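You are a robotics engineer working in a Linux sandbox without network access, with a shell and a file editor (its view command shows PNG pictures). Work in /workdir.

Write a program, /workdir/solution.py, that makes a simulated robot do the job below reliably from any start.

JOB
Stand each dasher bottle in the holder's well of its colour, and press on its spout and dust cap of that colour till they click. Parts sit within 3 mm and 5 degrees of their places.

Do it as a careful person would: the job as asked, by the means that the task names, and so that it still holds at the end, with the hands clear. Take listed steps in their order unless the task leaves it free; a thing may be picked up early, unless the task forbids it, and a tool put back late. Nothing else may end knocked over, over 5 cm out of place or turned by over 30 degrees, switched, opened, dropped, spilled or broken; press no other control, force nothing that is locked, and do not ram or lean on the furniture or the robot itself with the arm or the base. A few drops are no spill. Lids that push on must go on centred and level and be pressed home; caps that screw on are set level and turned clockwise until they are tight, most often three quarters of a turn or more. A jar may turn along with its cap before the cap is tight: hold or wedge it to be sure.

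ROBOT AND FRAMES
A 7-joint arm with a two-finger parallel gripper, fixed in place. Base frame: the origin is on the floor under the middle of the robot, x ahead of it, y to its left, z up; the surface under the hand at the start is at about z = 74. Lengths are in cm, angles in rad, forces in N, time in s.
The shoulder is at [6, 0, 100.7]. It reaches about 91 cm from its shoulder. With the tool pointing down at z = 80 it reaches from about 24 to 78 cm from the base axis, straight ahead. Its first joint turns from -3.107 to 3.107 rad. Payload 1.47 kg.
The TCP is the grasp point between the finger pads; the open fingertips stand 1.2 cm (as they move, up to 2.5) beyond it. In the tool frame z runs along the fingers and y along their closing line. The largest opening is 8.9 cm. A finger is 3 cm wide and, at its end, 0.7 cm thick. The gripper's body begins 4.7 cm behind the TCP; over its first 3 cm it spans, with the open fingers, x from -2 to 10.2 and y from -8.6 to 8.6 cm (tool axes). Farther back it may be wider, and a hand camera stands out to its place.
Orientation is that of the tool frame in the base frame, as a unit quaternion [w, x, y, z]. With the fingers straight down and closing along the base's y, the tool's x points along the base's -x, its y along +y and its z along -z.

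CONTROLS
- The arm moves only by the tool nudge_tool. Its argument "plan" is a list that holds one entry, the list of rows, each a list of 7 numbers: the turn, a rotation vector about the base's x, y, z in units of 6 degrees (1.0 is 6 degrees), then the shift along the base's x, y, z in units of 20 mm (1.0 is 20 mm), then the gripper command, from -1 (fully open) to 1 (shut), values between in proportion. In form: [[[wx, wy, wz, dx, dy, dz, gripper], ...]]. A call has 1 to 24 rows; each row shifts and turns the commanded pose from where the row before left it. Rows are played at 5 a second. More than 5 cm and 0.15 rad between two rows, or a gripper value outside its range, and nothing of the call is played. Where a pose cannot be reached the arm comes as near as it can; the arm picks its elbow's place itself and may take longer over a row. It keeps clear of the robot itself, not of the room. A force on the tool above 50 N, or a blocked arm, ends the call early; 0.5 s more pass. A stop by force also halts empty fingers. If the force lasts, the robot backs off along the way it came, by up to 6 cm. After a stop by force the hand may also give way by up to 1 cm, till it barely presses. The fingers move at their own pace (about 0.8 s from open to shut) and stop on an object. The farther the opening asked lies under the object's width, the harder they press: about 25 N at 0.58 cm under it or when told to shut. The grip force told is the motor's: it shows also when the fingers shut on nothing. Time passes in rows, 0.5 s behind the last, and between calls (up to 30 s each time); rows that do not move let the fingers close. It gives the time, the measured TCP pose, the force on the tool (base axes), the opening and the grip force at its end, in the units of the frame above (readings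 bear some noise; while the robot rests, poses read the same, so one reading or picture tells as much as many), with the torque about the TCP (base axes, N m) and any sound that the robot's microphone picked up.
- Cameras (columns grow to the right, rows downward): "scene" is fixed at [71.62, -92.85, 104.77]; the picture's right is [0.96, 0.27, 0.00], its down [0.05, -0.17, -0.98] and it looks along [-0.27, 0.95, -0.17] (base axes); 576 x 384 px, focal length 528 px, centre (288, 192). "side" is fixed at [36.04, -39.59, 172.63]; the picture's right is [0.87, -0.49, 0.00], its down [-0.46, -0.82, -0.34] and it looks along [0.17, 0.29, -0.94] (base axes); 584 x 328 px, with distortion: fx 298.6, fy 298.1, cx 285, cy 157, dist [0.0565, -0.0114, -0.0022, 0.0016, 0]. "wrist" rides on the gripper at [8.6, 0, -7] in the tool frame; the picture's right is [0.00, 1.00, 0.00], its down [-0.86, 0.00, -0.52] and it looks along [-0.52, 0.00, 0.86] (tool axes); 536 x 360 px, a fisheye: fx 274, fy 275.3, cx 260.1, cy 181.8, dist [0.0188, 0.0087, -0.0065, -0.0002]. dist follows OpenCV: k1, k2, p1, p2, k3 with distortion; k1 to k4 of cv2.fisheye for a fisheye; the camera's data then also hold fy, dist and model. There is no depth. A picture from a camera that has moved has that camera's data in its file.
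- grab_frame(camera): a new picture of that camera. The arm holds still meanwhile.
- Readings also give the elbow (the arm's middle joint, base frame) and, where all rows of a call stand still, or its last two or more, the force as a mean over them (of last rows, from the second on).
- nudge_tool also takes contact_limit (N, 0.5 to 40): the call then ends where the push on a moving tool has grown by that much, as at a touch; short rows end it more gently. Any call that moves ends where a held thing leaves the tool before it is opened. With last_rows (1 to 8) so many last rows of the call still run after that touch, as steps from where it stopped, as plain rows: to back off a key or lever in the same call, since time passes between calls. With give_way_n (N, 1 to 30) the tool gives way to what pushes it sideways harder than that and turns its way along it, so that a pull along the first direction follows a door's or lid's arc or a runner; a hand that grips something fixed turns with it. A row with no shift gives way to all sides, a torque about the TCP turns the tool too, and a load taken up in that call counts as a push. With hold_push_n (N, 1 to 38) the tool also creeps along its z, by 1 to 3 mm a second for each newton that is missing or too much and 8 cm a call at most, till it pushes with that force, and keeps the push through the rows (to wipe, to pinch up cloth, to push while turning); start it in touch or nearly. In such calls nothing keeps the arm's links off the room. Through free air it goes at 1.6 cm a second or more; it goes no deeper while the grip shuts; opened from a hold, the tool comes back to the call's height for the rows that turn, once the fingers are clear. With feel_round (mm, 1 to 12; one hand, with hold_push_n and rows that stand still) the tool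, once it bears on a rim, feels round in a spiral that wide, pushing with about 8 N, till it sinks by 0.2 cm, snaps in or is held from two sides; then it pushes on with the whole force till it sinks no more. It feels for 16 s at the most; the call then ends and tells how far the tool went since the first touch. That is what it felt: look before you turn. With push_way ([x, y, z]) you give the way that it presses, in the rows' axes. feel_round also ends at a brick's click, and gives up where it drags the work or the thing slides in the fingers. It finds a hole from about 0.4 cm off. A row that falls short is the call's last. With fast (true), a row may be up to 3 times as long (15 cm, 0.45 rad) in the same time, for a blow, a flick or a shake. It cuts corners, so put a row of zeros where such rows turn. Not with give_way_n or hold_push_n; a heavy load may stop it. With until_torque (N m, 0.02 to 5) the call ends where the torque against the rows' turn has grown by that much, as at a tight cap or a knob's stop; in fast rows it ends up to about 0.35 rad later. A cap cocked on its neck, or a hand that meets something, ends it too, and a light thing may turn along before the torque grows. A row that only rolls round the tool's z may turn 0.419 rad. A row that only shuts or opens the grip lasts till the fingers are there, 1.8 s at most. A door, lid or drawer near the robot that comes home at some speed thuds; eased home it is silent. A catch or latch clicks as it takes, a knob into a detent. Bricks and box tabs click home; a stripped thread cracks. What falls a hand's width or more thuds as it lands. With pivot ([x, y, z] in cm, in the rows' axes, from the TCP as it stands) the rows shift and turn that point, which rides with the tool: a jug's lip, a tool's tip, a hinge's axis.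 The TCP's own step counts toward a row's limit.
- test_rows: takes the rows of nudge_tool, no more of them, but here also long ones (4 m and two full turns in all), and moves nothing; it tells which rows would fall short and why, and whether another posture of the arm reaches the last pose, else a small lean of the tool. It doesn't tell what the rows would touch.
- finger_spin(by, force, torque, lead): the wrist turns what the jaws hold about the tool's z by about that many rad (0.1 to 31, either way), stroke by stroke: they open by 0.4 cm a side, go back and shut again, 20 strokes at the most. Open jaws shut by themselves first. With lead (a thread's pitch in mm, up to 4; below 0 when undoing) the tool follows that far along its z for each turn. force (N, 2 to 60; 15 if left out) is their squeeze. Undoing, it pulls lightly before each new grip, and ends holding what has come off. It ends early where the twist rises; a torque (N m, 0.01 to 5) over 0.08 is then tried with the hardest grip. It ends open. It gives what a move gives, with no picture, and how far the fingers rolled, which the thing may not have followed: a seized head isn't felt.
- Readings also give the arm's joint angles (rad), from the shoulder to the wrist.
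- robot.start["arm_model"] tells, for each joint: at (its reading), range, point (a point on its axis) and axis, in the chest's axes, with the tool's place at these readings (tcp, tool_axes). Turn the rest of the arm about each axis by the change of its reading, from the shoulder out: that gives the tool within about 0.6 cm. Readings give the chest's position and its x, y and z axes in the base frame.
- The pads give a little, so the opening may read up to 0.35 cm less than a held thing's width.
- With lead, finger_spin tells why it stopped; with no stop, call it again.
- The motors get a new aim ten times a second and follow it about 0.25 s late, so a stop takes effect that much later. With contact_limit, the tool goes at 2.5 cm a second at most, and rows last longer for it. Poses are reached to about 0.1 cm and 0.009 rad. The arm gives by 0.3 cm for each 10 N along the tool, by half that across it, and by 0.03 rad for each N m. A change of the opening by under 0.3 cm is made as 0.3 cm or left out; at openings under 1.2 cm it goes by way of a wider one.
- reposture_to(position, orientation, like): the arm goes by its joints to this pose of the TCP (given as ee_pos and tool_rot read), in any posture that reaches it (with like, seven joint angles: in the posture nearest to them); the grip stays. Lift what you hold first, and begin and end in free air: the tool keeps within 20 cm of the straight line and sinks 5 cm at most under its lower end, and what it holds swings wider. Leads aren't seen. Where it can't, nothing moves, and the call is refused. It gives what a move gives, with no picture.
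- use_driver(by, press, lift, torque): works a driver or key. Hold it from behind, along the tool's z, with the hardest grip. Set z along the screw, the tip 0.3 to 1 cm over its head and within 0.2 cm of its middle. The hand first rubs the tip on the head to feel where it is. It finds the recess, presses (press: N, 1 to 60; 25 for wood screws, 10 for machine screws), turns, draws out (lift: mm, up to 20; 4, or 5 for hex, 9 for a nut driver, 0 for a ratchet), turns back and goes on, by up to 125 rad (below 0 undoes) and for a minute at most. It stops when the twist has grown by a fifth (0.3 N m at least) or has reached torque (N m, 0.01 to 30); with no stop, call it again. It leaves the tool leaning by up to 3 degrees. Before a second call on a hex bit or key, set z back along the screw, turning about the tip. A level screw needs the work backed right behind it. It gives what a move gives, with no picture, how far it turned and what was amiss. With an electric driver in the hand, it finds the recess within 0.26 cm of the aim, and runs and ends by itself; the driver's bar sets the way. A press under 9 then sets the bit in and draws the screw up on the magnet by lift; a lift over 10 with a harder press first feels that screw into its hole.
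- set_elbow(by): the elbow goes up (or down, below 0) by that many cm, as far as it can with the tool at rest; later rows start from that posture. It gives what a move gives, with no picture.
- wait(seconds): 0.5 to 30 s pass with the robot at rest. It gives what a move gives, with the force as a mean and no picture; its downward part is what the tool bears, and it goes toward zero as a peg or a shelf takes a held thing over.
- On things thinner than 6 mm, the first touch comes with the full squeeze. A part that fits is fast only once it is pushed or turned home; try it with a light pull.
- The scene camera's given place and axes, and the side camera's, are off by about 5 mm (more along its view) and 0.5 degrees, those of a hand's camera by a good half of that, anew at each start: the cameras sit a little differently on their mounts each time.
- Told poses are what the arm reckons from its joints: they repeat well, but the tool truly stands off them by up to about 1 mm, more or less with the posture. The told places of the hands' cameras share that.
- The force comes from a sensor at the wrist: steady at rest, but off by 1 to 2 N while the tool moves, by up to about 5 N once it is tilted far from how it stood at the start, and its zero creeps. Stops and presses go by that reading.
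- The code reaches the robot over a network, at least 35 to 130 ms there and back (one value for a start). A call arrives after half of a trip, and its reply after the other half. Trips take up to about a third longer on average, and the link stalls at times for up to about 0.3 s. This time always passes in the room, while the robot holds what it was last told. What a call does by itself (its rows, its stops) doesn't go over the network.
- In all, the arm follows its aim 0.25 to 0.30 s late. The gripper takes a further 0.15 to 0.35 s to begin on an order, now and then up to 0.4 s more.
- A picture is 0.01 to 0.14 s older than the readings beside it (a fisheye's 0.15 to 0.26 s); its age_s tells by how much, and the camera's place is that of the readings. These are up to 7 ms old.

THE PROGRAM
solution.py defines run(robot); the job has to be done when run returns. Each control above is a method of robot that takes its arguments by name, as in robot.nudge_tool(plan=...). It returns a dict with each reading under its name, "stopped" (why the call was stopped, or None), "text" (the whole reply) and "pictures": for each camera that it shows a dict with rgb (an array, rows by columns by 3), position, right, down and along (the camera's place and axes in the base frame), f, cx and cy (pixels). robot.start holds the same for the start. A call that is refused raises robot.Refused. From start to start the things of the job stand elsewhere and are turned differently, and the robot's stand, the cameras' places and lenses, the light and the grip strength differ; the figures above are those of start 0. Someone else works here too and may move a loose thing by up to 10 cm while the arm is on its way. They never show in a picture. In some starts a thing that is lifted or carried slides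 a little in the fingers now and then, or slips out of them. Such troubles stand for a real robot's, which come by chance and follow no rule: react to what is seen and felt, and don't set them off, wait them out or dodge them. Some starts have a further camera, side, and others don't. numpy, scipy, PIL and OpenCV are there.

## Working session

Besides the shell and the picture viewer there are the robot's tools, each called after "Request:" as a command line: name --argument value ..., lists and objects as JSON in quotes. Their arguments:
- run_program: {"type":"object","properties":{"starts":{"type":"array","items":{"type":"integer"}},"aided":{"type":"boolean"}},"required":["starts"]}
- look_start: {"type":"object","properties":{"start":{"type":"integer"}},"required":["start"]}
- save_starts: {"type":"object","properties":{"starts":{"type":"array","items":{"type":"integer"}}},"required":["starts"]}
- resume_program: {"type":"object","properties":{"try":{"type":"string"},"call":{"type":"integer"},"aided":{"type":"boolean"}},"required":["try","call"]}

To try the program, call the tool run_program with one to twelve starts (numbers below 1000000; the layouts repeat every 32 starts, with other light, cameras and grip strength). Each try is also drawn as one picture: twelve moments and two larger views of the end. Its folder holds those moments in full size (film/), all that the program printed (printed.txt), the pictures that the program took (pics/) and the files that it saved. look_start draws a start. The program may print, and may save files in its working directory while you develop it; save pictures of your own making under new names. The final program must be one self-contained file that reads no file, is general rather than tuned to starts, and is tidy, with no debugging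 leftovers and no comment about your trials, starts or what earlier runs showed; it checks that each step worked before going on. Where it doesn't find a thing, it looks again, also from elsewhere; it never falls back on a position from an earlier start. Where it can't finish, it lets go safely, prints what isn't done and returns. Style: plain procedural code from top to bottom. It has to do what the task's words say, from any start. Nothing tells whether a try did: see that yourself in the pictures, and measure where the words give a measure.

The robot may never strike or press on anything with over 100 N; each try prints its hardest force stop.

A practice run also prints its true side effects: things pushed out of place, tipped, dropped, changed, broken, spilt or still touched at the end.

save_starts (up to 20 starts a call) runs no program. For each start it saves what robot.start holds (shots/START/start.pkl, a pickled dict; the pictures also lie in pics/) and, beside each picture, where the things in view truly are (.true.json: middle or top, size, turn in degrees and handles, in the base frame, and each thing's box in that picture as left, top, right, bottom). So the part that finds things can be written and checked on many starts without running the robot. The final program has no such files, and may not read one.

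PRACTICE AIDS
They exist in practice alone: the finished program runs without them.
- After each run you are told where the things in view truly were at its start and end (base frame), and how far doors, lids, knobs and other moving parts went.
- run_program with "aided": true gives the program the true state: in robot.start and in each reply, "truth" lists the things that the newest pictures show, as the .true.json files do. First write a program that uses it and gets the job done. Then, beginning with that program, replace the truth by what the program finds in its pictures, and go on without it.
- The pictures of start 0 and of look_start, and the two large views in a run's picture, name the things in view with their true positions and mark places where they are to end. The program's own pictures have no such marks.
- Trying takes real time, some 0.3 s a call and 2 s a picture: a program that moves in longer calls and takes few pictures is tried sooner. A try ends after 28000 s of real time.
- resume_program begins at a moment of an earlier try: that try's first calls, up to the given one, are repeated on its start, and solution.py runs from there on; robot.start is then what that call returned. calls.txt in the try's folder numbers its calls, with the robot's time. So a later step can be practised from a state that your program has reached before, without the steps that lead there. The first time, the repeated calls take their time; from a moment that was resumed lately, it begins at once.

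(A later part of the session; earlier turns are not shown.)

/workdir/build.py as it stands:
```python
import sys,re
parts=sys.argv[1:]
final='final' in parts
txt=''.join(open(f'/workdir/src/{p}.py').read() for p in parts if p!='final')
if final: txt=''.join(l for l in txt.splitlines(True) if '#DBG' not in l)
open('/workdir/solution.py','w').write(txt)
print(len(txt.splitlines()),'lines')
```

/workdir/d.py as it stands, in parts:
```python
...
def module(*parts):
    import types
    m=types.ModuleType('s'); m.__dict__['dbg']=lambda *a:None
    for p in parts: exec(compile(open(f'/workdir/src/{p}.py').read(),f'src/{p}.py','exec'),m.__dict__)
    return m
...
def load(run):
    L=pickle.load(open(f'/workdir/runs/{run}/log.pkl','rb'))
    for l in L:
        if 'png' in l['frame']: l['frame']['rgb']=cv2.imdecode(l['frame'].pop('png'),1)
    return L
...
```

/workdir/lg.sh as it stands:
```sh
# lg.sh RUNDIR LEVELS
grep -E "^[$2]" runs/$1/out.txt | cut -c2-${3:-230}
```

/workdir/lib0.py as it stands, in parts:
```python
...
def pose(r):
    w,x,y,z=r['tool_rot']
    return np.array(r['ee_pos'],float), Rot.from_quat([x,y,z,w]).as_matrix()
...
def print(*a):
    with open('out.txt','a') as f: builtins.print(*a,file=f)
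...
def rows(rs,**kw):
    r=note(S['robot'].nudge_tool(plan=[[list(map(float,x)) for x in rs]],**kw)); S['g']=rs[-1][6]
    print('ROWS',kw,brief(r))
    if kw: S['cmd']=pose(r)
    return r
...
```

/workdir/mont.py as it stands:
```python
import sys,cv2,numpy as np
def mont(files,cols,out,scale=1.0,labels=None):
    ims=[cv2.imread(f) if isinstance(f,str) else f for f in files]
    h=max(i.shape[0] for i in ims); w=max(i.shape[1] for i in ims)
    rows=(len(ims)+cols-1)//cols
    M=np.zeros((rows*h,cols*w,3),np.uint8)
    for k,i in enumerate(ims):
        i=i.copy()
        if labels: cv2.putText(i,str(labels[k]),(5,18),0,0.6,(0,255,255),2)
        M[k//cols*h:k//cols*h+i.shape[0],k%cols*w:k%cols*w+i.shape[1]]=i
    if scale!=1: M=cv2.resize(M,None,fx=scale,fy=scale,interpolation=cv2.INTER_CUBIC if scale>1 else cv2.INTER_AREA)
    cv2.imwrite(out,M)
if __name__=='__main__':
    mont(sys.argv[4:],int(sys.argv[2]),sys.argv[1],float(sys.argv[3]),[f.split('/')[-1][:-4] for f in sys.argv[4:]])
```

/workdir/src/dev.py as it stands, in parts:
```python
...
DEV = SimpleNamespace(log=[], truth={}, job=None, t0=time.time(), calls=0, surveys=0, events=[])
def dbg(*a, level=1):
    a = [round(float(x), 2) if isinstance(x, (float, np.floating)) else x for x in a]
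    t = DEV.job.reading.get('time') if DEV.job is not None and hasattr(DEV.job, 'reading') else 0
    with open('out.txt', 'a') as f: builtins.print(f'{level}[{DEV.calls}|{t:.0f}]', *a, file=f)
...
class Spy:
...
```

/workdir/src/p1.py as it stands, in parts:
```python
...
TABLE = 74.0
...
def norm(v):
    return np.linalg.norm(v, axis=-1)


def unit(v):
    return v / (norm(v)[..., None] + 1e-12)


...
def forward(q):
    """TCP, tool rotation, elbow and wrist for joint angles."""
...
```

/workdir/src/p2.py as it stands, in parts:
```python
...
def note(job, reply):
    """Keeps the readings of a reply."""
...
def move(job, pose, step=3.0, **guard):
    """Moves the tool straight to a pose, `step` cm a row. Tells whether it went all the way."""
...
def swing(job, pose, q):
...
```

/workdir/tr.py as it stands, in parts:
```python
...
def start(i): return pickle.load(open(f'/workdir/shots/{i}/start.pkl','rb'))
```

```bash
cd /workdir; grep -h REFUSED runs/011_*/out.txt | cut -c1-330 | head -14; grep -c REFUSED runs/011_*/out.txt; for i in 1 3 4 10 17 32; do echo == $i; sh lg.sh 011_start$i 0 170| grep -E 'IN HAND|TRUTH|nudge|repos|END'; done
```

```text
0[547|921] REFUSED [ 1.26 -0.24  0.    2.54  0.28  0.56  2.45] -> [ 0.59  0.81  0.08  1.24  0.94  1.97 -2.25] it found no way there; nothing moved
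0[548|921] REFUSED [ 1.26 -0.24  0.    2.54  0.28  0.56  2.45] -> [ 0.56  0.78  0.13  1.22  0.94  1.99 -2.19] it found no way there; nothing moved
0[549|921] REFUSED [ 1.26 -0.24  0.    2.54  0.28  0.56  2.45] -> [ 0.58  0.75  0.1   1.19  0.98  2.03 -2.14] it found no way there; nothing moved
0[679|1156] REFUSED [ 0.26  0.62  0.13  1.17  0.49  1.79 -2.24] -> [ 0.9   0.38 -0.03  1.67 -0.65  1.41  2.13] it found no way there; nothing moved
0[681|1157] REFUSED [ 0.26  0.63  0.13  1.24  0.48  1.72 -2.27] -> [ 0.91  0.34 -0.03  1.57 -0.63  1.53  2.05] it found no way there; nothing moved
0[683|1158] REFUSED [ 0.25  0.63  0.14  1.16  0.48  1.79 -2.23] -> [ 0.93  0.36 -0.06  1.63 -0.63  1.46  2.09] it found no way there; nothing moved
0[706|1199] REFUSED [0.15 0.38 0.04 1.66 0.21 1.36 0.67] -> [ 0.15  0.67  0.12  1.48  0.98  1.82 -2.27] it found no way there; nothing moved
0[707|1199] REFUSED [0.15 0.38 0.04 1.66 0.21 1.36 0.67] -> [ 0.15  0.63  0.11  1.47  1.    1.85 -2.23] it found no way there; nothing moved
0[708|1199] REFUSED [0.15 0.38 0.04 1.66 0.21 1.36 0.67] -> [ 0.17  0.59  0.09  1.44  1.03  1.89 -2.18] it found no way there; nothing moved
0[743|1264] REFUSED [ 0.27  0.63  0.13  1.16  0.48  1.78 -2.24] -> [ 0.91  0.37 -0.05  1.69 -0.63  1.38  2.12] it found no way there; nothing moved
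0[745|1265] REFUSED [ 0.27  0.63  0.13  1.24  0.47  1.71 -2.28] -> [ 0.93  0.33 -0.06  1.58 -0.61  1.51  2.04] it found no way there; nothing moved
0[747|1266] REFUSED [ 0.26  0.62  0.14  1.16  0.47  1.77 -2.24] -> [ 0.89  0.35 -0.02  1.64 -0.63  1.45  2.09] it found no way there; nothing moved
0[782|1320] REFUSED [0.3  0.76 0.03 1.08 0.29 1.44 1.11] -> [ 0.15  0.62  0.12  1.47  1.    1.85 -2.23] it found no way there; nothing moved
0[783|1320] REFUSED [0.3  0.76 0.03 1.08 0.29 1.44 1.11] -> [ 0.16  0.59  0.09  1.44  1.03  1.89 -2.18] it found no way there; nothing moved
runs/011_start1/out.txt:18
runs/011_start10/out.txt:4
runs/011_start17/out.txt:14
runs/011_start3/out.txt:10
runs/011_start32/out.txt:15
runs/011_start4/out.txt:8
== 1
[109|200] IN HAND green dasher bottle offset(tool) [ 0.21  0.15 -0.06] dtilt 1 z 99.12 reposture_to
[671|1136] IN HAND purple dust cap offset(tool) [-0.49 -0.04 -0.11] dtilt 19 z 95.4 nudge_tool
[673|1139] TRUTH MOVED purple spout [48.9, 31.7, 86.9] -> [48.3, 32.0, 86.9] tilt 3
[675|1146] IN HAND purple dust cap offset(tool) [-0.4  -0.07 -0.2 ] dtilt 10 z 90.48 nudge_tool
[676|1150] IN HAND purple dust cap offset(tool) [-0.37  0.   -0.22] dtilt 1 z 90.23 nudge_tool
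[688|1172] TRUTH MOVED purple dust cap [55.6, 14.8, 76.1] -> [54.7, 14.5, 74.8] tilt 92
[735|1244] IN HAND purple dust cap offset(tool) [-0.53  0.   -0.01] dtilt 20 z 95.29 nudge_tool
[739|1254] IN HAND purple dust cap offset(tool) [-0.5  -0.05 -0.03] dtilt 10 z 90.44 nudge_tool
[740|1257] IN HAND purple dust cap offset(tool) [-0.39  0.01 -0.16] dtilt -1 z 90.16 nudge_tool
[749|1272] TRUTH MOVED green spout [56.3, 25.4, 75.3] -> [56.8, 24.7, 75.3] tilt 89
[749|1272] TRUTH MOVED purple dust cap [50.4, 31.7, 88.6] -> [61.3, 29.0, 76.4] tilt 21
[750|1273] TRUTH MOVED green spout [56.8, 24.7, 75.3] -> [57.2, 23.6, 75.3] tilt 91
[750|1273] TRUTH MOVED purple dust cap [61.3, 29.0, 76.4] -> [63.5, 27.1, 74.8] tilt 92
[812|1367] IN HAND purple dust cap offset(tool) [-0.58 -0.05 -0.03] dtilt 18 z 95.22 nudge_tool
[814|1370] TRUTH MOVED purple spout [48.9, 31.8, 86.9] -> [48.3, 32.1, 86.9] tilt 3
[816|1377] IN HAND purple dust cap offset(tool) [-0.49 -0.04 -0.07] dtilt 9 z 90.41 nudge_tool
[817|1381] IN HAND purple dust cap offset(tool) [-0.5  -0.03 -0.16] dtilt 1 z 90.14 nudge_tool
[826|1395] TRUTH MOVED green spout [57.2, 23.6, 75.3] -> [56.8, 22.2, 75.3] tilt 91
[826|1395] TRUTH MOVED purple dust cap [50.1, 31.5, 88.6] -> [59.7, 27.3, 75.2] tilt 81
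[827|1396] TRUTH MOVED purple dust cap [59.7, 27.3, 75.2] -> [60.1, 26.9, 74.8] tilt 92
[869|1463] END real 1260 surveys 10 pics 128 tries [1, 1, 1, 1, 1, 2, 1, 8, 2, 2, 2, 2, 0, 2, 7] left ['green spout', 'green dust cap']
== 3
[63|111] IN HAND red dasher bottle offset(tool) [-0.11 -0.02  4.89] dtilt 0 z 90.04 nudge_tool
[63|111]    . nudge  [43.88, 54.66, 90.04] F [-0.2, -0.1, 0.1] w 0.0 16.1 {'stopped': 'stopped in row 5: the held thing left the tool; the commanded pose is now the meas
[202|365] IN HAND red spout offset(tool) [-0.3   0.01  0.03] dtilt 1 z 92.01 reposture_to
[222|403] IN HAND red spout offset(tool) [-0.19  0.11  0.15] dtilt 1 z 83.2 nudge_tool
[497|849] IN HAND blue spout offset(tool) [-0.2  -0.08  0.19] dtilt 1 z 83.19 nudge_tool
[528|907] TRUTH MOVED purple spout [34.7, 47.5, 75.4] -> [34.3, 48.2, 75.3] tilt 91
[544|930] IN HAND purple spout offset(tool) [-0.21 -0.04  0.13] dtilt 1 z 83.13 nudge_tool
[742|1265] IN HAND purple dust cap offset(tool) [ 0.15 -0.07  0.19] dtilt 2 z 100.71 reposture_to
[752|1285] END real 1161 surveys 2 pics 88 tries [2, 1, 1, 1, 1, 2, 8, 2, 3, 2, 2, 0, 2, 2, 2] left ['yellow spout', 'yellow dust cap']
== 4
[108|194] IN HAND blue dasher bottle offset(tool) [-0.07 -0.13  4.32] dtilt 0 z 89.44 nudge_tool
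[108|194]    . nudge  [49.91, 42.92, 89.44] F [-0.4, -0.1, 0.1] w 0.0 17.0 {'stopped': 'stopped in row 5: the held thing left the tool; the commanded pose is now the mea
[139|252] IN HAND blue dasher bottle offset(tool) [-0.1  -0.05  0.61] dtilt 0 z 99.11 reposture_to
[206|370] IN HAND red spout offset(tool) [-0.49  0.08  0.37] dtilt 0 z 101.59 reposture_to
[299|534] IN HAND green spout offset(tool) [-0.26 -0.05  0.19] dtilt 0 z 92.09 nudge_tool
[303|540] IN HAND green spout offset(tool) [0.01 0.04 0.17] dtilt 15 z 96.49 nudge_tool
[310|553] IN HAND green spout offset(tool) [-0.02  0.08  0.08] dtilt 3 z 88.34 nudge_tool
[327|583] IN HAND blue spout offset(tool) [-0.04 -0.03  0.36] dtilt -1 z 91.34 reposture_to
[444|778] IN HAND red dust cap offset(tool) [ 0.24 -0.05 -0.11] dtilt -1 z 92.17 nudge_tool
[585|1013] END real 916 surveys 2 pics 74 tries [1, 1, 1, 2, 1, 2, 2, 2, 2, 2, 3, 1, 1, 1, 1] left []
== 10
[268|471] IN HAND blue spout offset(tool) [ 0.25 -0.1  -0.18] dtilt 1 z 92.09 nudge_tool
[431|742] IN HAND green dust cap offset(tool) [ 0.2  -0.01 -0.17] dtilt 0 z 83.06 nudge_tool
[458|782] IN HAND green dust cap offset(tool) [ 0.25 -0.07 -0.08] dtilt 0 z 83.0 nudge_tool
[597|1032] END real 906 surveys 2 pics 77 tries [1, 1, 1, 1, 1, 2, 1, 2, 1, 3, 1, 2, 3, 2, 1] left []
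== 17
[156|283] IN HAND blue dasher bottle offset(tool) [0.4  0.02 0.27] dtilt 11 z 98.86 nudge_tool
[199|344] IN HAND blue dasher bottle offset(tool) [ 0.18 -0.02  0.11] dtilt 7 z 89.32 nudge_tool
[253|426] IN HAND purple dasher bottle offset(tool) [ 0.52 -0.05 -0.02] dtilt 8 z 99.31 nudge_tool
[280|469] TRUTH MOVED purple dasher bottle [48.6, 38.5, 81.8] -> [48.8, 38.8, 80.2] tilt 0
[299|499] IN HAND red spout offset(tool) [-0.04 -0.06 -0.42] dtilt 24 z 96.49 nudge_tool
[315|529] IN HAND red spout offset(tool) [ 0.22 -0.08 -0.27] dtilt 7 z 96.44 nudge_tool
[1038|1583] IN HAND blue spout offset(tool) [ 0.15 -0.04  0.21] dtilt 23 z 96.32 nudge_tool
[1048|1601] IN HAND blue spout offset(tool) [-0.06  0.01 -0.18] dtilt 1 z 88.04 nudge_tool
[1090|1666] IN HAND blue spout offset(tool) [-0.18 -0.05 -0.39] dtilt 2 z 89.65 nudge_tool
[1103|1687] TRUTH MOVED blue spout [44.1, 42.2, 88.5] -> [44.0, 40.9, 88.1] tilt 28
[1104|1688] TRUTH MOVED blue spout [44.0, 40.9, 88.1] -> [44.2, 34.9, 75.3] tilt 91
[1215|1870] IN HAND purple spout offset(tool) [ 0.28 -0.02  0.08] dtilt 24 z 96.49 nudge_tool
[1243|1913] IN HAND purple spout offset(tool) [ 0.09 -0.05 -0.33] dtilt 0 z 88.07 nudge_tool
[1245|1918] IN HAND purple spout offset(tool) [ 0.03 -0.07 -0.48] dtilt 6 z 91.88 nudge_tool
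[1274|1964] IN HAND purple spout offset(tool) [ 0.08 -0.   -0.5 ] dtilt 0 z 87.94 nudge_tool
[1352|2088] TRUTH MOVED yellow dust cap [32.6, 67.2, 74.8] -> [37.1, 64.1, 74.8] tilt 92
[1356|2096] TRUTH MOVED red dust cap [29.7, 57.5, 88.7] -> [29.6, 58.1, 88.6] tilt 0
[1680|2623] END real 2506 surveys 13 pics 163 tries [1, 1, 1, 1, 1, 2, 1, 2, 8, 4, 2, 8, 2, 0, 2] left ['blue spout', 'yellow dust cap', 'blue dust cap']
== 32
[162|295] IN HAND red spout offset(tool) [-0.25  0.02  0.19] dtilt 0 z 98.07 nudge_tool
[280|514] TRUTH MOVED yellow spout [56.3, 14.5, 75.3] -> [56.3, 15.2, 75.3] tilt 91
[394|720] IN HAND blue spout offset(tool) [-0.2   0.08  0.14] dtilt 1 z 95.64 wait
[446|808] IN HAND red dust cap offset(tool) [-0.26 -0.01  0.04] dtilt -2 z 94.98 reposture_to
[597|1089] END real 994 surveys 2 pics 74 tries [1, 1, 1, 1, 1, 3, 3, 2, 2, 1, 2, 1, 2, 1, 1] left []
```

```bash
cd /workdir && grep -hE '^[01]' runs/011_start1/out.txt | grep -vE 'PIC|travel|REFUSED|TRUTH' | awk -F'[[|]' '$2>=535 && $2<=700' | cut -c2-175; echo; grep -hE '^[01]' runs/011_start3/out.txt | grep -E 'yellow spout|NO PATH|FAILED' | cut -c2-175 | head -24
```

```text
[535|902] inspect yellow dust cap match 0.74 shown 1.0 at [17.01 42.52 74.82] tilt 94 ERR [-0.09  0.02  0.02] truetilt 94
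[535|902] PLAN yellow dust cap 75.0 ends=False w=1.7 open=3.5 cost=2.1
[541|912] hover yellow dust cap match 0.77 shown 1.0 at [17.04 42.64 74.82] tilt 94 ERR [-0.06  0.14  0.02] truetilt 94
[549|921] FIT FAILED
[561|943] inspect yellow dust cap match 0.73 shown 1.0 at [55.6  14.29 74.82] tilt 94 ERR [-0.1   0.09  0.02] truetilt 92
[561|943] PLAN yellow dust cap 60.0 ends=False w=1.6 open=3.4 cost=0.2
[567|953] hover yellow dust cap match 0.75 shown 1.0 at [55.58 14.24 74.82] tilt 94 ERR [-0.12  0.04  0.02] truetilt 92
[576|968] hold nominal yellow dust cap match 0.54 shown 0.75 at [30.49 47.32 93.82] tilt 0 ERR [-0.01  0.02 -0.08] truetilt 2
[576|968] hold best yellow dust cap match 0.66 shown 0.65 at [30.54 47.35 93.99] tilt 3 ERR [0.04 0.05 0.09] truetilt 2
[579|975] tap [0. 0. 0.] height -0.00 yellow dust cap match 0 shown 0 at [34.42 46.3  88.7 ] tilt 0 ERR [ 0.02 -0.   -0.1 ] truetilt 2
[586|987] inspect blue dust cap match 0.71 shown 1.0 at [44.29 17.77 74.82] tilt 94 ERR [-0.01  0.07  0.02] truetilt 94
[586|987] PLAN blue dust cap -105.0 ends=False w=1.8 open=3.6 cost=0.3 SHIFT to [53.91 15.41 74.95] cost 0.1
[592|996] hover blue dust cap match 0.63 shown 1.0 at [44.14 17.69 74.82] tilt 94 ERR [-0.16 -0.01  0.02] truetilt 94
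[608|1026] inspect blue dust cap match 0.72 shown 1.0 at [55.46 14.87 74.82] tilt 94 ERR [-0.04  0.07  0.02] truetilt 92
[608|1026] PLAN blue dust cap 60.0 ends=False w=1.6 open=3.4 cost=0.6
[614|1035] hover blue dust cap match 0.59 shown 1.0 at [55.59 14.84 74.82] tilt 94 ERR [0.09 0.04 0.02] truetilt 92
[623|1051] hold nominal blue dust cap match 0.41 shown 0.67 at [45.98 39.96 93.8 ] tilt 0 ERR [-0.02 -0.04  0.  ] truetilt 2
[623|1051] hold best blue dust cap match 0.63 shown 0.67 at [45.91 39.87 94.13] tilt 5 ERR [-0.09 -0.13  0.33] truetilt 2
[626|1058] tap [ 0. -0.  0.] height 0.05 blue dust cap match 0 shown 0 at [44.04 36.54 88.76] tilt 0 ERR [-0.06  0.04 -0.04] truetilt 2
[633|1070] inspect purple dust cap match 0.75 shown 1.0 at [21.92 47.55 74.82] tilt 94 ERR [-0.08 -0.05  0.02] truetilt 94
[633|1070] PLAN purple dust cap -105.0 ends=False w=1.8 open=3.6 cost=0.4 SHIFT to [53.91 15.41 74.95] cost 0.1
[639|1080] hover purple dust cap match 0.77 shown 1.0 at [21.96 47.59 74.82] tilt 94 ERR [-0.04 -0.01  0.02] truetilt 94
[655|1112] inspect purple dust cap match 0.76 shown 1.0 at [55.53 14.77 74.82] tilt 94 ERR [-0.07  0.07  0.02] truetilt 92
[655|1112] PLAN purple dust cap 60.0 ends=False w=1.6 open=3.4 cost=0.2
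[661|1121] hover purple dust cap match 0.6 shown 1.0 at [55.7  14.76 74.82] tilt 94 ERR [0.1  0.06 0.02] truetilt 92
[670|1136] hold nominal purple dust cap match 0.44 shown 0.75 at [45.48 33.73 93.84] tilt 0 ERR [-0.02  0.03  0.04] truetilt 2
[670|1136] hold best purple dust cap match 0.71 shown 0.71 at [45.21 33.91 94.18] tilt 20 ERR [-0.29  0.21  0.38] truetilt 2
[671|1136] IN HAND purple dust cap offset(tool) [-0.49 -0.04 -0.11] dtilt 19 z 95.4 nudge_tool
[673|1143] tap [0. 0. 0.] height 0.40 purple dust cap match 0 shown 0 at [48.99 31.7  89.11] tilt 0 ERR [-0.41  0.2   0.21] truetilt 19
[675|1146] IN HAND purple dust cap offset(tool) [-0.4  -0.07 -0.2 ] dtilt 10 z 90.48 nudge_tool
[676|1150] IN HAND purple dust cap offset(tool) [-0.37  0.   -0.22] dtilt 1 z 90.23 nudge_tool
[683|1158] FIT FAILED
[694|1182] inspect purple dust cap match 0.76 shown 1.0 at [54.62 14.51 74.82] tilt 94 ERR [-0.08  0.01  0.02] truetilt 92
[694|1182] PLAN purple dust cap 75.0 ends=False w=1.7 open=3.5 cost=0.8
[700|1190] hover purple dust cap match 0.59 shown 1.0 at [54.73 14.52 74.82] tilt 94 ERR [0.03 0.02 0.02] truetilt 92

[63|112] TAKE FAILED
[238|434] inspect yellow spout match 0.69 shown 1.0 at [30.37 20.91 75.3 ] tilt 90 ERR [-0.13  0.11  0.  ] truetilt 91
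[238|434] PLAN yellow spout -120.0 ends=False w=2.6 open=4.4 cost=0.4 SHIFT to [51.01 50.89 75.3 ] cost 1.4
[244|443] hover yellow spout match 0.46 shown 1.0 at [30.45 21.02 75.3 ] tilt 90 ERR [-0.05  0.22  0.  ] truetilt 91
[248|451] NO PATH [50.09 51.42 89.1 ]
[260|470] inspect yellow spout match 0.68 shown 1.0 at [30.36 20.93 75.3 ] tilt 90 ERR [-0.14  0.03  0.  ] truetilt 91
[260|470] PLAN yellow spout -120.0 ends=False w=2.6 open=4.4 cost=0.4 SHIFT to [51.01 50.89 75.3 ] cost 1.4
[266|478] hover yellow spout match 0.46 shown 1.0 at [30.47 21.02 75.3 ] tilt 90 ERR [-0.03  0.12  0.  ] truetilt 91
[270|485] NO PATH [50.17 51.38 89.1 ]
[282|505] inspect yellow spout match 0.67 shown 1.0 at [30.4  21.07 75.3 ] tilt 90 ERR [-0.1   0.07  0.  ] truetilt 91
[282|505] PLAN yellow spout -120.0 ends=False w=2.6 open=4.4 cost=0.4 SHIFT to [51.01 50.89 75.3 ] cost 1.4
[288|514] hover yellow spout match 0.45 shown 1.0 at [30.48 21.17 75.3 ] tilt 90 ERR [-0.02  0.17  0.  ] truetilt 91
[292|522] NO PATH [50.12 51.41 89.12]
[304|541] inspect yellow spout match 0.68 shown 1.0 at [30.45 21.16 75.3 ] tilt 90 ERR [-0.15  0.06  0.  ] truetilt 91
[304|541] PLAN yellow spout -120.0 ends=False w=2.6 open=4.4 cost=0.4 SHIFT to [51.01 50.89 75.3 ] cost 1.4
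[310|550] hover yellow spout match 0.47 shown 1.0 at [30.53 21.26 75.3 ] tilt 90 ERR [-0.07  0.16  0.  ] truetilt 91
[314|557] NO PATH [50.11 51.42 89.16]
[326|577] inspect yellow spout match 0.68 shown 1.0 at [30.51 21.29 75.3 ] tilt 90 ERR [-0.09  0.09  0.  ] truetilt 91
[326|577] PLAN yellow spout -120.0 ends=False w=2.6 open=4.4 cost=0.4 SHIFT to [51.01 50.89 75.3 ] cost 1.4
[332|586] hover yellow spout match 0.48 shown 1.0 at [30.56 21.37 75.3 ] tilt 90 ERR [-0.04  0.17  0.  ] truetilt 91
[336|593] NO PATH [50.07 51.43 89.13]
[348|612] inspect yellow spout match 0.7 shown 1.0 at [30.55 21.33 75.3 ] tilt 90 ERR [-0.15  0.03  0.  ] truetilt 91
[348|612] PLAN yellow spout -120.0 ends=False w=2.6 open=4.4 cost=0.4 SHIFT to [51.01 50.89 75.3 ] cost 1.4
[354|621] hover yellow spout match 0.48 shown 1.0 at [30.61 21.44 75.3 ] tilt 90 ERR [-0.09  0.14  0.  ] truetilt 91
```

```bash
cd /workdir && grep -hE '^[01]' runs/011_start17/out.txt | grep -vE 'PIC|travel|REFUSED|block|inspect' | awk -F'[[|]' '($2>=150 && $2<=325) || ($2>1030 && $2<1110)' | grep -vE 'tap .* height (2.[4-9]|1.[3-9])' | cut -c2-175;  grep -hE '^[01]' runs/011_start17/out.txt | grep -E 'PLAN|FAILED|NO PATH' | awk -F'[[|]' '$2>=1100' | cut -c2-140
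```

```text
[155|283] hold nominal blue bottle match 0.19 shown 0.65 at [46.95 46.44 93.23] tilt 0 ERR [ 0.05 -0.06  0.03] truetilt 1
[155|283] hold best blue bottle match 0.41 shown 0.32 at [46.61 46.12 93.36] tilt 11 ERR [-0.29 -0.38  0.16] truetilt 1
[156|283] IN HAND blue dasher bottle offset(tool) [0.4  0.02 0.27] dtilt 11 z 98.86 nudge_tool
[182|323] tap [-0.54 -0.54  0.  ] height 2.10 blue bottle match 0 shown 0 at [43.55 43.04 82.35] tilt 0 ERR [-0.25 -0.26  0.05] truetilt 9
[188|331] tap [-0.64 -0.17  0.  ] height 2.39 blue bottle match 0 shown 0 at [43.46 43.38 82.64] tilt 0 ERR [-0.24 -0.22  0.04] truetilt 8
[194|339] tap [-0.17 -0.64  0.  ] height 2.29 blue bottle match 0 shown 0 at [43.8  43.02 82.53] tilt 0 ERR [-0.2  -0.18  0.03] truetilt 7
[199|344] IN HAND blue dasher bottle offset(tool) [ 0.18 -0.02  0.11] dtilt 7 z 89.32 nudge_tool
[206|354] hold nominal blue bottle match 0.23 shown 0.67 at [45.15 47.47 93.2 ] tilt 0 ERR [-0.05 -0.23  0.1 ] truetilt 6
[206|354] hold best blue bottle match 0.49 shown 0.7 at [45.17 47.61 93.69] tilt 4 ERR [-0.03 -0.09  0.59] truetilt 6
[215|370] tap [-0.1  -0.37  0.  ] height 2.20 blue bottle match 0 shown 0 at [44.02 43.29 82.45] tilt 0 ERR [-0.08 -0.21  0.05] truetilt 6
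[224|382] tap [-0.37 -0.1   0.  ] height 2.30 blue bottle match 0 shown 0 at [43.76 43.41 82.54] tilt 0 ERR [-0.04 -0.19  0.04] truetilt 5
[233|396] tap [-0.2  -0.73  0.  ] height 0.27 blue bottle match 0 shown 0 at [43.92 42.9  80.52] tilt 0 ERR [-0.08 -0.3   0.12] truetilt 7
[239|405] PLAN purple bottle 15.0 ends=False w=2.3 open=4.1 cost=0.3
[244|414] hover purple bottle match 0.17 shown 1.0 at [56.93 54.81 79.25] tilt 0 ERR [ 0.13 -0.09  0.05] truetilt 0
[252|426] hold nominal purple bottle match 0.23 shown 0.6 at [51.71 41.66 93.26] tilt 0 ERR [ 0.01 -0.04  0.06] truetilt 0
[252|426] hold best purple bottle match 0.39 shown 0.31 at [51.31 41.25 93.04] tilt 9 ERR [-0.39 -0.45 -0.16] truetilt 0
[253|426] IN HAND purple dasher bottle offset(tool) [ 0.52 -0.05 -0.02] dtilt 8 z 99.31 nudge_tool
[255|435] tap [ 0. -0.  0.] height 2.20 purple bottle match 0 shown 0 at [48.95 38.87 82.46] tilt 0 ERR [-0.35 -0.43 -0.24] truetilt 9
[258|439] tap [0.27 0.27 0.  ] height 2.25 purple bottle match 0 shown 0 at [49.13 39.07 82.5 ] tilt 0 ERR [-0.27 -0.33 -0.3 ] truetilt 8
[261|443] tap [-0.27 -0.27  0.  ] height 2.05 purple bottle match 0 shown 0 at [48.64 38.53 82.3 ] tilt 0 ERR [-0.26 -0.37 -0.3 ] truetilt 8
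[264|447] tap [-0.1   0.37 -0.  ] height 2.27 purple bottle match 0 shown 0 at [48.81 39.19 82.52] tilt 0 ERR [-0.29 -0.31 -0.28] truetilt 7
[267|451] tap [ 0.37 -0.1   0.  ] height 2.27 purple bottle match 0 shown 0 at [49.24 38.72 82.52] tilt 0 ERR [-0.26 -0.28 -0.28] truetilt 7
[270|455] tap [-0.37  0.1   0.  ] height 2.23 purple bottle match 0 shown 0 at [48.61 38.95 82.49] tilt 0 ERR [-0.29 -0.35 -0.31] truetilt 7
[273|460] tap [ 0.1  -0.37  0.  ] height 2.20 purple bottle match 0 shown 0 at [49.   38.43 82.45] tilt 0 ERR [-0.3  -0.27 -0.25] truetilt 7
[276|464] tap [0.54 0.54 0.  ] height 2.30 purple bottle match 0 shown 0 at [49.39 39.34 82.55] tilt 0 ERR [-0.21 -0.26 -0.25] truetilt 6
[279|469] tap [-0.54 -0.54  0.  ] height 1.28 purple bottle match 0 shown 0 at [48.33 38.27 81.54] tilt 0 ERR [-0.27 -0.23 -0.26] truetilt 6
[280|469] TRUTH MOVED purple dasher bottle [48.6, 38.5, 81.8] -> [48.8, 38.8, 80.2] tilt 0
[285|477] PLAN red spout 0.0 ends=False w=2.6 open=4.4 cost=0.0
[290|485] hover red spout match 0.61 shown 1.0 at [53.79 16.37 77.05] tilt 0 ERR [ 0.09 -0.03 -0.05] truetilt 0
[298|499] hold nominal red spout match 0.29 shown 0.57 at [31.83 61.57 95.09] tilt 0 ERR [ 0.03  0.07 -0.01] truetilt 1
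[298|499] hold best red spout match 0.49 shown 0.81 at [31.81 61.53 94.66] tilt 25 ERR [ 0.01  0.03 -0.44] truetilt 1
[299|499] IN HAND red spout offset(tool) [-0.04 -0.06 -0.42] dtilt 24 z 96.49 nudge_tool
[301|507] tap [ 0. -0.  0.] height 1.11 red spout match 0 shown 0 at [29.74 58.23 88.07] tilt 0 ERR [ 0.14  0.13 -0.33] truetilt 25
[304|511] tap [0.19 0.33 0.  ] height 1.18 red spout match 0 shown 0 at [29.85 58.42 88.14] tilt 0 ERR [ 0.15  0.12 -0.36] truetilt 25
[307|516] tap [-0.19 -0.33  0.  ] height 0.98 red spout match 0 shown 0 at [29.47 57.84 87.93] tilt 0 ERR [ 0.07  0.14 -0.37] truetilt 24
[314|529] hold nominal red spout match 0.24 shown 0.39 at [29.75 62.19 95.07] tilt 0 ERR [ 0.05  0.19 -0.43] truetilt 24
[314|529] hold best red spout match 0.4 shown 0.33 at [29.74 61.91 95.1 ] tilt 31 ERR [ 0.04 -0.09 -0.4 ] truetilt 24
[315|529] IN HAND red spout offset(tool) [ 0.22 -0.08 -0.27] dtilt 7 z 96.44 nudge_tool
[317|538] tap [ 0. -0.  0.] height -0.13 red spout match 0 shown 0 at [29.72 58.25 86.82] tilt 0 ERR [ 0.02 -0.25 -0.28] truetilt 6
[324|549] PLAN yellow spout 60.0 ends=False w=2.6 open=4.4 cost=2.3
[1037|1583] hold nominal blue spout match 0.33 shown 0.76 at [41.95 46.4  94.98] tilt 0 ERR [0.05 0.   0.08] truetilt 1
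[1037|1583] hold best blue spout match 0.52 shown 0.81 at [42.05 46.26 94.87] tilt 22 ERR [ 0.15 -0.14 -0.03] truetilt 1
[1038|1583] IN HAND blue spout offset(tool) [ 0.15 -0.04  0.21] dtilt 23 z 96.32 nudge_tool
[1046|1599] tap [ 0.19 -0.33  0.  ] height 0.42 blue spout match 0 shown 0 at [44.13 42.47 87.37] tilt 0 ERR [ 0.13 -0.13  0.07] truetilt 24
[1048|1601] IN HAND blue spout offset(tool) [-0.06  0.01 -0.18] dtilt 1 z 88.04 nudge_tool
[1054|1614] hold nominal blue spout match 0.03 shown 0.58 at [46.72 45.71 95.03] tilt 0 ERR [ 0.22  0.21 -0.17] truetilt 3
[1054|1614] hold best blue spout match 0.64 shown 0.56 at [46.53 45.53 95.08] tilt 2 ERR [ 0.03  0.03 -0.12] truetilt 3
[1090|1666] IN HAND blue spout offset(tool) [-0.18 -0.05 -0.39] dtilt 2 z 89.65 nudge_tool
[1101|1683] FIT FAILED
[1101|1683] NO PATH [55.45 20.85 88.91]
[1103|1687] TRUTH MOVED blue spout [44.1, 42.2, 88.5] -> [44.0, 40.9, 88.1] tilt 28
[1104|1688] TRUTH MOVED blue spout [44.0, 40.9, 88.1] -> [44.2, 34.9, 75.3] tilt 91
[1101|1683] FIT FAILED
[1101|1683] NO PATH [55.45 20.85 88.91]
[1124|1720] PLAN purple spout -120.0 ends=False w=2.6 open=4.4 cost=0.4 SHIFT to [53.75 17.49 75.3 ] cost 0.2
[1151|1764] PLAN purple spout -120.0 ends=False w=2.6 open=4.4 cost=0.4 SHIFT to [53.75 17.49 75.3 ] cost 0.2
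[1178|1807] PLAN purple spout 105.0 ends=False w=2.6 open=4.4 cost=0.4 SHIFT to [51.76 18.64 75.3 ] cost 0.0
[1200|1846] PLAN purple spout 60.0 ends=False w=2.6 open=4.4 cost=0.3
[1280|1976] PLAN red dust cap 60.0 ends=False w=1.6 open=3.4 cost=0.5
[1295|1996] FIT FAILED
[1306|2016] PLAN red dust cap 75.0 ends=False w=1.7 open=3.5 cost=0.9
[1344|2077] PLAN yellow dust cap 60.0 ends=False w=1.6 open=2.5 cost=1.9
[1354|2094] TAKE FAILED
[1375|2126] PLAN yellow dust cap -90.0 ends=False w=1.8 open=3.6 cost=1.4 SHIFT to [52.2  20.68 74.95] cost 0.1
[1376|2128] NO PATH [37.12 64.1  88.8 ]
[1376|2128] TAKE FAILED
[1396|2157] PLAN yellow dust cap 180.0 ends=True w=3.6 open=5.4 cost=1.5 SHIFT to [52.85 18.23 74.95] cost 0.0
[1405|2173] NO PATH [53.78 19.94 88.85]
[1405|2173] NO PATH [37.06 64.07 88.85]
[1429|2211] PLAN yellow dust cap 180.0 ends=True w=3.6 open=5.4 cost=1.4 SHIFT to [52.85 18.23 74.95] cost 0.0
[1438|2227] NO PATH [53.81 19.92 88.8 ]
[1438|2227] NO PATH [37.05 64.03 88.8 ]
[1462|2264] PLAN yellow dust cap 90.0 ends=False w=1.8 open=3.6 cost=1.4 SHIFT to [52.2  18.89 74.95] cost 0.0
[1463|2266] NO PATH [37.09 64.11 88.8 ]
[1463|2266] TAKE FAILED
[1483|2295] PLAN yellow dust cap 180.0 ends=True w=3.6 open=5.4 cost=1.5 SHIFT to [52.85 18.23 74.95] cost 0.0
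[1492|2311] NO PATH [53.87 19.88 88.8 ]
[1492|2311] NO PATH [37.09 64.18 88.8 ]
[1516|2349] PLAN yellow dust cap 180.0 ends=True w=3.6 open=5.4 cost=1.5 SHIFT to [52.85 18.23 74.95] cost 0.0
[1525|2366] NO PATH [53.84 19.9  88.8 ]
[1525|2366] NO PATH [37.09 64.17 88.8 ]
[1549|2404] PLAN yellow dust cap 180.0 ends=True w=3.6 open=5.4 cost=1.5 SHIFT to [52.85 18.23 74.95] cost 0.0
[1558|2420] NO PATH [53.82 19.91 88.8 ]
[1558|2420] NO PATH [37.11 64.08 88.8 ]
[1582|2457] PLAN green dust cap -90.0 ends=False w=1.8 open=3.6 cost=0.3 SHIFT to [52.2  20.68 74.95] cost 0.1
[1604|2498] PLAN green dust cap 60.0 ends=False w=1.6 open=3.4 cost=0.2
[1632|2543] PLAN purple dust cap 60.0 ends=False w=1.6 open=3.4 cost=0.4
[1647|2563] FIT FAILED
[1658|2584] PLAN purple dust cap 75.0 ends=False w=1.7 open=3.5 cost=0.8
```

```bash
cd /workdir && cat > b3.py <<'E'
from d import *
import re
s=module('p1')
R=[];A=[]
for f in sorted(glob.glob('runs/011_*/out.txt')):
    prev=None; pend=None
    for line in open(f):
        if ' travel ' in line: pend=np.array(re.findall(r'\[([^\]]*)\]',line)[-1].split(),float)
        elif 'REFUSED' in line:
            a,b=[np.array(x.split(),float) for x in re.findall(r'\[([^\]]*)\]',line)[1:3]]; R.append((a,b))
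        elif '. repos' in line:
            if prev is not None: A.append((prev,pend))
            prev=pend
def feats(a,b):
    q=np.linspace(a,b,40); tcp,rot,el,wr=s.forward(q)
    d=s.unit(tcp[-1]-tcp[0]); t=np.clip((tcp-tcp[0])@d,0,s.norm(tcp[-1]-tcp[0]))
    cam=tcp+rot@np.array([9.5,0,-8]); u=s.unit(wr-el); tt=np.clip(((cam-el)*u).sum(1),0,35)
    return abs(b-a).max(), abs(b-a)[6], s.norm(tcp-tcp[0]-t[:,None]*d).max(), min(tcp[0,2],tcp[-1,2])-tcp[:,2].min(), s.norm(cam-el-tt[:,None]*u).min()
FR=np.array([feats(*r) for r in R]); FA=np.array([feats(*r) for r in A])
print(len(R),len(A))
seen=set()
for (a,b),f in zip(R,FR):
    k=tuple((a*2).round())+tuple((b*2).round())
    if k not in seen: print(a,b,f); seen.add(k)
print('accepted max',FA.max(0),'min',FA.min(0))
for j in np.argsort(-FA[:,1])[:12]: print(*A[j],FA[j])
E
python3 b3.py
```

```text
69 659
[ 1.26 -0.24  0.    2.54  0.28  0.56  2.45] [ 0.59  0.81  0.08  1.24  0.94  1.97 -2.25] [ 4.7   4.7   3.86  0.8  17.44]
[ 0.26  0.62  0.13  1.17  0.49  1.79 -2.24] [ 0.9   0.38 -0.03  1.67 -0.65  1.41  2.13] [ 4.37  4.37  2.92  1.98 17.83]
[ 0.26  0.63  0.13  1.24  0.48  1.72 -2.27] [ 0.91  0.34 -0.03  1.57 -0.63  1.53  2.05] [ 4.32  4.32  4.01  2.22 17.92]
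[ 0.25  0.63  0.14  1.16  0.48  1.79 -2.23] [ 0.93  0.36 -0.06  1.63 -0.63  1.46  2.09] [ 4.32  4.32  3.67  3.18 17.87]
[0.15 0.38 0.04 1.66 0.21 1.36 0.67] [ 0.15  0.67  0.12  1.48  0.98  1.82 -2.27] [ 2.94  2.94  2.73  0.6  17.96]
[0.15 0.38 0.04 1.66 0.21 1.36 0.67] [ 0.15  0.63  0.11  1.47  1.    1.85 -2.23] [ 2.9   2.9   2.88  0.16 18.07]
[0.3  0.76 0.03 1.08 0.29 1.44 1.11] [ 0.15  0.62  0.12  1.47  1.    1.85 -2.23] [ 3.34  3.34  2.83  0.13 18.07]
[0.3  0.76 0.03 1.   0.28 1.52 1.13] [ 0.19  0.66  0.06  1.48  1.01  1.83 -2.28] [ 3.41  3.41  2.62  1.46 17.91]
[-0.05  0.69  0.01  1.21  0.26  1.77  0.46] [ 1.5   0.07 -0.14  2.51  1.24 -0.74 -0.62] [ 2.51  1.08 18.14  1.49 23.35]
[ 0.65  0.61 -0.02  1.4  -0.6   1.28 -1.21] [ 0.43  0.51 -0.15  1.95 -1.84 -1.2   0.75] [ 2.48  1.96 13.8   0.   21.91]
[ 0.65  0.57 -0.02  1.3  -0.59  1.41 -1.28] [ 0.43  0.51 -0.15  1.95 -1.84 -1.2   0.75] [ 2.61  2.03 14.8   1.17 21.68]
[ 1.52  0.63 -0.07  1.3  -0.52  1.21 -1.48] [ 0.37  0.04 -0.21  1.96  0.59  1.13  1.48] [ 2.96  2.96  6.1   0.01 21.02]
[ 1.51  0.61 -0.06  1.25 -0.51  1.27 -1.52] [0.1  0.06 0.07 2.01 0.6  1.05 1.45] [ 2.97  2.97  6.1   1.77 20.88]
[ 1.51  0.63 -0.06  1.3  -0.53  1.21 -1.48] [0.14 0.02 0.02 1.9  0.56 1.2  1.53] [ 3.01  3.01  6.37  0.   20.85]
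[ 0.93 -0.25  0.08  2.56 -0.82  0.72 -1.44] [ 0.95  0.25  0.09  2.17 -0.65 -0.38  0.46] [ 1.9   1.9   2.69  0.   21.19]
[ 0.93 -0.25  0.08  2.56 -0.82  0.72 -1.44] [ 0.83  0.21  0.17  2.08 -0.97 -0.3   0.76] [ 2.2   2.2   2.87  0.   21.19]
[ 0.94 -0.31  0.08  2.53 -0.74  0.79 -1.52] [ 1.    0.31  0.06  2.2  -0.5  -0.45  0.31] [ 1.83  1.83  2.13  0.75 20.91]
[0.19 0.59 0.01 1.39 0.38 1.63 0.67] [ 1.26  0.17 -0.07  2.27  0.89 -0.45 -0.61] [ 2.08  1.28 10.31  1.24 23.28]
[0.19 0.59 0.01 1.39 0.38 1.63 0.67] [ 1.25  0.13 -0.02  2.17  1.2  -0.41 -0.94] [ 2.04  1.61 10.75  0.08 22.69]
[ 0.43  0.07 -0.07  2.15  0.67  1.11  1.05] [ 1.05  0.11 -0.05  2.19  1.25 -0.43 -0.96] [ 2.01  2.01  4.88  0.   22.4 ]
[ 0.42  0.03 -0.07  2.12  0.64  1.18  1.1 ] [ 0.99  0.21 -0.03  2.34  0.77 -0.54 -0.46] [ 1.72  1.56  5.46  3.12 22.26]
[ 0.99  0.41  0.02  1.74 -0.65  0.79 -1.73] [ 1.3   0.48 -0.07  1.64 -0.71  1.78  2.41] [ 4.14  4.14  2.62  1.34 17.23]
[1.09 0.07 0.06 2.27 0.59 0.38 2.2 ] [ 0.28  0.65  0.09  1.43  0.98  1.43 -2.07] [ 4.27  4.27  3.73  1.06 18.57]
[1.09 0.07 0.06 2.27 0.59 0.38 2.2 ] [ 0.25  0.59  0.12  1.37  0.96  1.5  -1.97] [ 4.17  4.17  4.18  0.02 18.57]
[0.79 1.03 0.14 0.68 0.41 1.89 0.89] [ 0.32  0.59  0.1   1.43  0.84  1.36 -1.98] [ 2.87  2.87  2.06  0.   19.25]
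[ 0.67  1.07  0.12  0.56 -0.29  1.24 -2.55] [ 0.21  0.7   0.11  1.37  1.17  1.62 -2.1 ] [ 1.46  0.45  7.11  4.12 17.52]
[-0.55  0.32  0.32  1.81  2.6  -0.61  0.8 ] [ 0.56  0.08  0.1   2.02 -0.78  1.78  2.38] [ 3.38  1.58 27.82  0.   17.43]
[-0.55  0.32  0.32  1.81  2.6  -0.61  0.8 ] [ 0.78  0.05 -0.12  1.98 -0.78  1.83  2.32] [ 3.38  1.52 28.19  0.   17.52]
[-0.58  0.29  0.35  1.75  2.65 -0.68  0.73] [ 0.63  0.12  0.02  2.06 -0.77  1.72  2.42] [ 3.42  1.69 28.89  4.42 17.46]
[-0.58  0.29  0.35  1.75  2.65 -0.68  0.73] [0.21 0.72 0.02 1.14 0.1  1.8  0.23] [ 2.55  0.5  31.3   0.   23.08]
[-0.61  0.28  0.38  1.68  2.69 -0.76  0.67] [0.21 0.72 0.02 1.14 0.1  1.8  0.23] [ 2.59  0.44 32.65  0.   22.99]
[-0.58  0.29  0.36  1.75  2.65 -0.68  0.73] [ 0.58 -0.   -1.01  2.39 -0.45  0.27 -2.5 ] [ 3.23  3.23 16.48  0.   17.73]
[-0.61  0.28  0.38  1.68  2.69 -0.76  0.67] [ 0.58 -0.   -1.01  2.39 -0.45  0.27 -2.5 ] [ 3.17  3.17 16.94  0.   17.73]
[-0.58  0.29  0.36  1.75  2.65 -0.68  0.73] [-0.31 -0.06 -0.11  2.36 -0.38  0.36 -2.57] [ 3.3   3.3  16.86  0.   17.56]
[-0.31  1.03  0.14  0.81  0.6   1.17  1.65] [ 0.57  0.43 -0.03  1.52 -0.57  1.59 -0.92] [ 2.57  2.57  7.19  1.69 20.43]
[-0.31  1.02  0.14  0.73  0.59  1.23  1.69] [ 0.57  0.46 -0.03  1.56 -0.57  1.53 -0.89] [ 2.58  2.58  6.7   4.5  20.28]
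[-0.39  0.14 -0.02  2.06 -0.41  0.85 -1.71] [ 0.76  0.54 -0.25  1.57 -0.55  2.18  2.53] [ 4.24  4.24  4.83  1.33 13.37]
[-0.39  0.14 -0.02  2.06 -0.41  0.85 -1.71] [ 0.72  0.5  -0.19  1.54 -0.59  2.25  2.5 ] [ 4.21  4.21  4.69  0.66 13.  ]
[ 0.63 -0.04  0.02  2.25 -0.42  0.92 -1.46] [ 1.58  0.68 -0.08  1.39 -1.06  1.82  2.18] [ 3.64  3.64  3.87  0.   18.41]
[ 0.34  0.8   0.    1.01 -0.09  1.92 -0.15] [ 0.84  0.04  0.03  2.29 -1.12 -0.42  0.85] [ 2.34  1.   17.6   0.59 22.91]
[ 0.34  0.8   0.    0.92 -0.09  2.01 -0.16] [ 0.89  0.09  0.02  2.38 -0.83 -0.48  0.56] [ 2.49  0.72 16.78  2.61 23.49]
[ 0.34  0.79  0.01  1.02 -0.09  1.92 -0.15] [ 1.25 -0.09  0.    2.19  1.64  0.05 -1.67] [ 1.87  1.52 11.12  0.06 20.41]
[ 1.57 -0.3   0.06  2.55 -0.65  1.09 -1.04] [ 1.29  0.28  0.05  2.05  1.66 -0.88 -0.98] [ 2.31  0.06 24.08  1.21 22.43]
[ 1.57 -0.35  0.07  2.51 -0.62  1.17 -1.1 ] [ 1.3   0.38  0.04  2.15  1.49 -0.88 -0.71] [ 2.11  0.39 22.88  2.71 22.26]
accepted max [ 5.05  4.13 46.3   6.42 24.  ] min [ 0.    0.    0.    0.   15.51]
[ 1.05  0.42 -0.04  1.75 -0.61  0.78 -1.75] [ 1.28  0.45 -0.03  1.61 -0.73  1.84  2.38] [ 4.13  4.13  2.35  0.33 17.13]
[ 0.84 -0.32  0.04  2.48 -0.4   0.76  1.77] [ 1.53 -0.46 -0.66  2.46  2.21 -0.6  -2.14] [ 3.91  3.91 16.51  0.   18.75]
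[ 1.29  0.17 -0.07  2.08 -0.77  0.83 -1.4 ] [ 1.32  0.47 -0.08  1.6  -0.71  1.83  2.38] [ 3.78  3.78  2.47  0.   17.15]
[-0.42 -0.39  0.09  2.59  0.76  0.88 -2.09] [-0.31 -0.02  0.3   2.1  -0.18  0.96  1.52] [ 3.61  3.61  0.53  0.05 18.91]
[-0.28  1.06  0.14  0.77  0.4   1.17 -1.38] [ 0.51  0.41 -0.02  1.67 -0.46  1.35  2.23] [ 3.61  3.61  5.27  0.86 18.41]
[-0.31 -0.02  0.3   2.1  -0.18  0.96  1.52] [ 0.76 -0.37 -0.11  2.55  2.21 -0.28 -2.06] [ 3.58  3.58 14.84  0.   19.03]
[ 0.52  0.18 -0.02  2.02 -0.62  1.02 -1.25] [ 0.23  0.68 -0.06  1.33 -0.73  1.86  2.33] [ 3.58  3.58  2.42  0.   17.29]
[ 0.76 -0.3  -0.02  2.45  0.38  0.77 -1.75] [ 0.84 -0.32  0.04  2.48 -0.4   0.76  1.77] [ 3.52  3.52  1.    0.6  20.04]
[ 0.87 -0.09 -0.02  2.24  0.35  0.76 -1.69] [ 0.95 -0.15  0.02  2.33 -0.46  0.73  1.8 ] [ 3.49  3.49  0.84  0.49 19.93]
[ 0.83 -0.08  0.03  2.23  0.35  0.77 -1.69] [ 0.95 -0.14  0.02  2.33 -0.46  0.73  1.8 ] [ 3.49  3.49  0.8   0.36 19.93]
[ 0.43 -0.09  0.04  2.32  0.77  0.81 -2.03] [ 0.77  0.29 -0.04  1.71 -0.15  1.04  1.46] [ 3.49  3.49  1.01  0.   19.12]
[ 0.92  0.12  0.03  2.    0.31  0.8  -1.62] [ 0.68  0.01  0.39  2.16 -0.51  0.73  1.81] [ 3.43  3.43  0.74  0.68 19.9 ]
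```

```bash
cd /workdir && cat > mkx2.py <<'E'
import re,glob,numpy as np
P={}
for i in (1,10,4,32):
    seen=set(); P[i]=[]
    for line in open(f'runs/011_start{i}/out.txt'):
        if 'REFUSED' in line:
            a,b=[np.array(x.split(),float) for x in re.findall(r'\[([^\]]*)\]',line)[1:3]]
            k=tuple(a.round())+tuple(b.round())
            if k not in seen: seen.add(k); P[i].append((a.tolist(),b.tolist()))
open('src/x2.py','w').write(f'''
PAIRS = {P[1]+P[10]+P[4]+P[32]}
def run(robot):
    job = SimpleNamespace(robot=Spy(robot), fittings={{}}, things=[], held=None, clicked=False, grip=-1.0, correction=np.zeros(6), floor=TABLE + 30)
    DEV.job = job
    note(job, robot.start); job.aim = job.pose
    move(job, (np.array([*job.aim[0][:2], 114.0]), job.aim[1]))
    J = lambda: np.array(job.reading['joint angles'])
    qh = np.array([-0.5, 0, 0, 1.6, 0, 1.5, 0]); home = forward(qh)[:2]
    for a, b in PAIRS:
        a, b = np.array(a), np.array(b); d = -0.9 - (a[0] + b[0]) / 2; a[0] += d; b[0] += d
        dbg('PAIR', a, b, level=0)
        swing(job, home, qh)
        if not swing(job, forward(a)[:2], a): continue
        dbg('  at a', J() - a, level=0)
        if swing(job, forward(b)[:2], b):
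            dbg('  swing ok', J() - b, level=0)
            swing(job, home, qh); swing(job, forward(a)[:2], a)
        tcp, rot, _, _ = forward(np.linspace(J(), b, 47)); rows = []; last = job.aim
        for p, r in zip(tcp[1:], rot[1:]):
            rows.append([*(Rotation.from_matrix(r @ last[1].T).as_rotvec() / np.radians(6)).tolist(), *((p - last[0]) / 2).tolist(), -1.0]); last = (p, r)
        try:
            for k in (0, 23): note(job, job.robot.nudge_tool(plan=[rows[k:k + 23]]))
        except job.robot.Refused as e: dbg(e, level=0)
        job.aim = job.pose
        dbg('  rows', norm(job.pose[0] - tcp[-1]), norm(Rotation.from_matrix(job.pose[1] @ rot[-1].T).as_rotvec()), J() - b, 'elbow', job.reading['elbow'], level=0)
''')
print({k:len(v) for k,v in P.items()})
E
python3 mkx2.py; python3 build.py p1 p2 p3 dev x2; python3 -c "
import pickle; s=pickle.load(open('/workdir/shots/0/start.pkl','rb')); print([j['range'] for j in s['arm_model']['joints']] if isinstance(s['arm_model'],dict) and 'joints' in s['arm_model'] else s['arm_model'])"
```

```text
{1: 6, 10: 2, 4: 6, 32: 8}
632 lines
{'at': [1.32645, -0.81873, -0.85399, 2.03697, -0.58853, 1.69384, -2.56075], 'range': [[-3.05433, 3.05433], [-2.02458, 2.05949], [-3.05433, 3.05433], [-0.05236, 3.15905], [-3.05433, 3.05433], [-1.65806, 3.10669], [-3.05433, 3.05433]], 'point': [[6.0, 0.0, 0.0], [6.0, 0.0, 0.0], [0.82, -20.76, 20.01], [5.23, -19.43, 22.53], [35.36, -4.81, 33.1], [35.36, -4.81, 33.1], [41.71, -0.65, 23.39]], 'axis': [[0.0, 0.0, 1.0], [-0.9703, 0.242, 0.0], [-0.1767, -0.7086, 0.6831], [-0.5129, 0.6587, 0.5506], [0.8299, 0.5446, 0.1216], [-0.5486, 0.8361, -0.0005], [-0.0007, -0.001, -1.0]], 'slides': [False, False, False, False, False, False, False], 'tcp': [41.69, -0.66, 8.41], 'tool_axes': [[-1.0, 0.0002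, 0.0007], [0.0002, 1.0, -0.001], [-0.0007, -0.001, -1.0]]}
```

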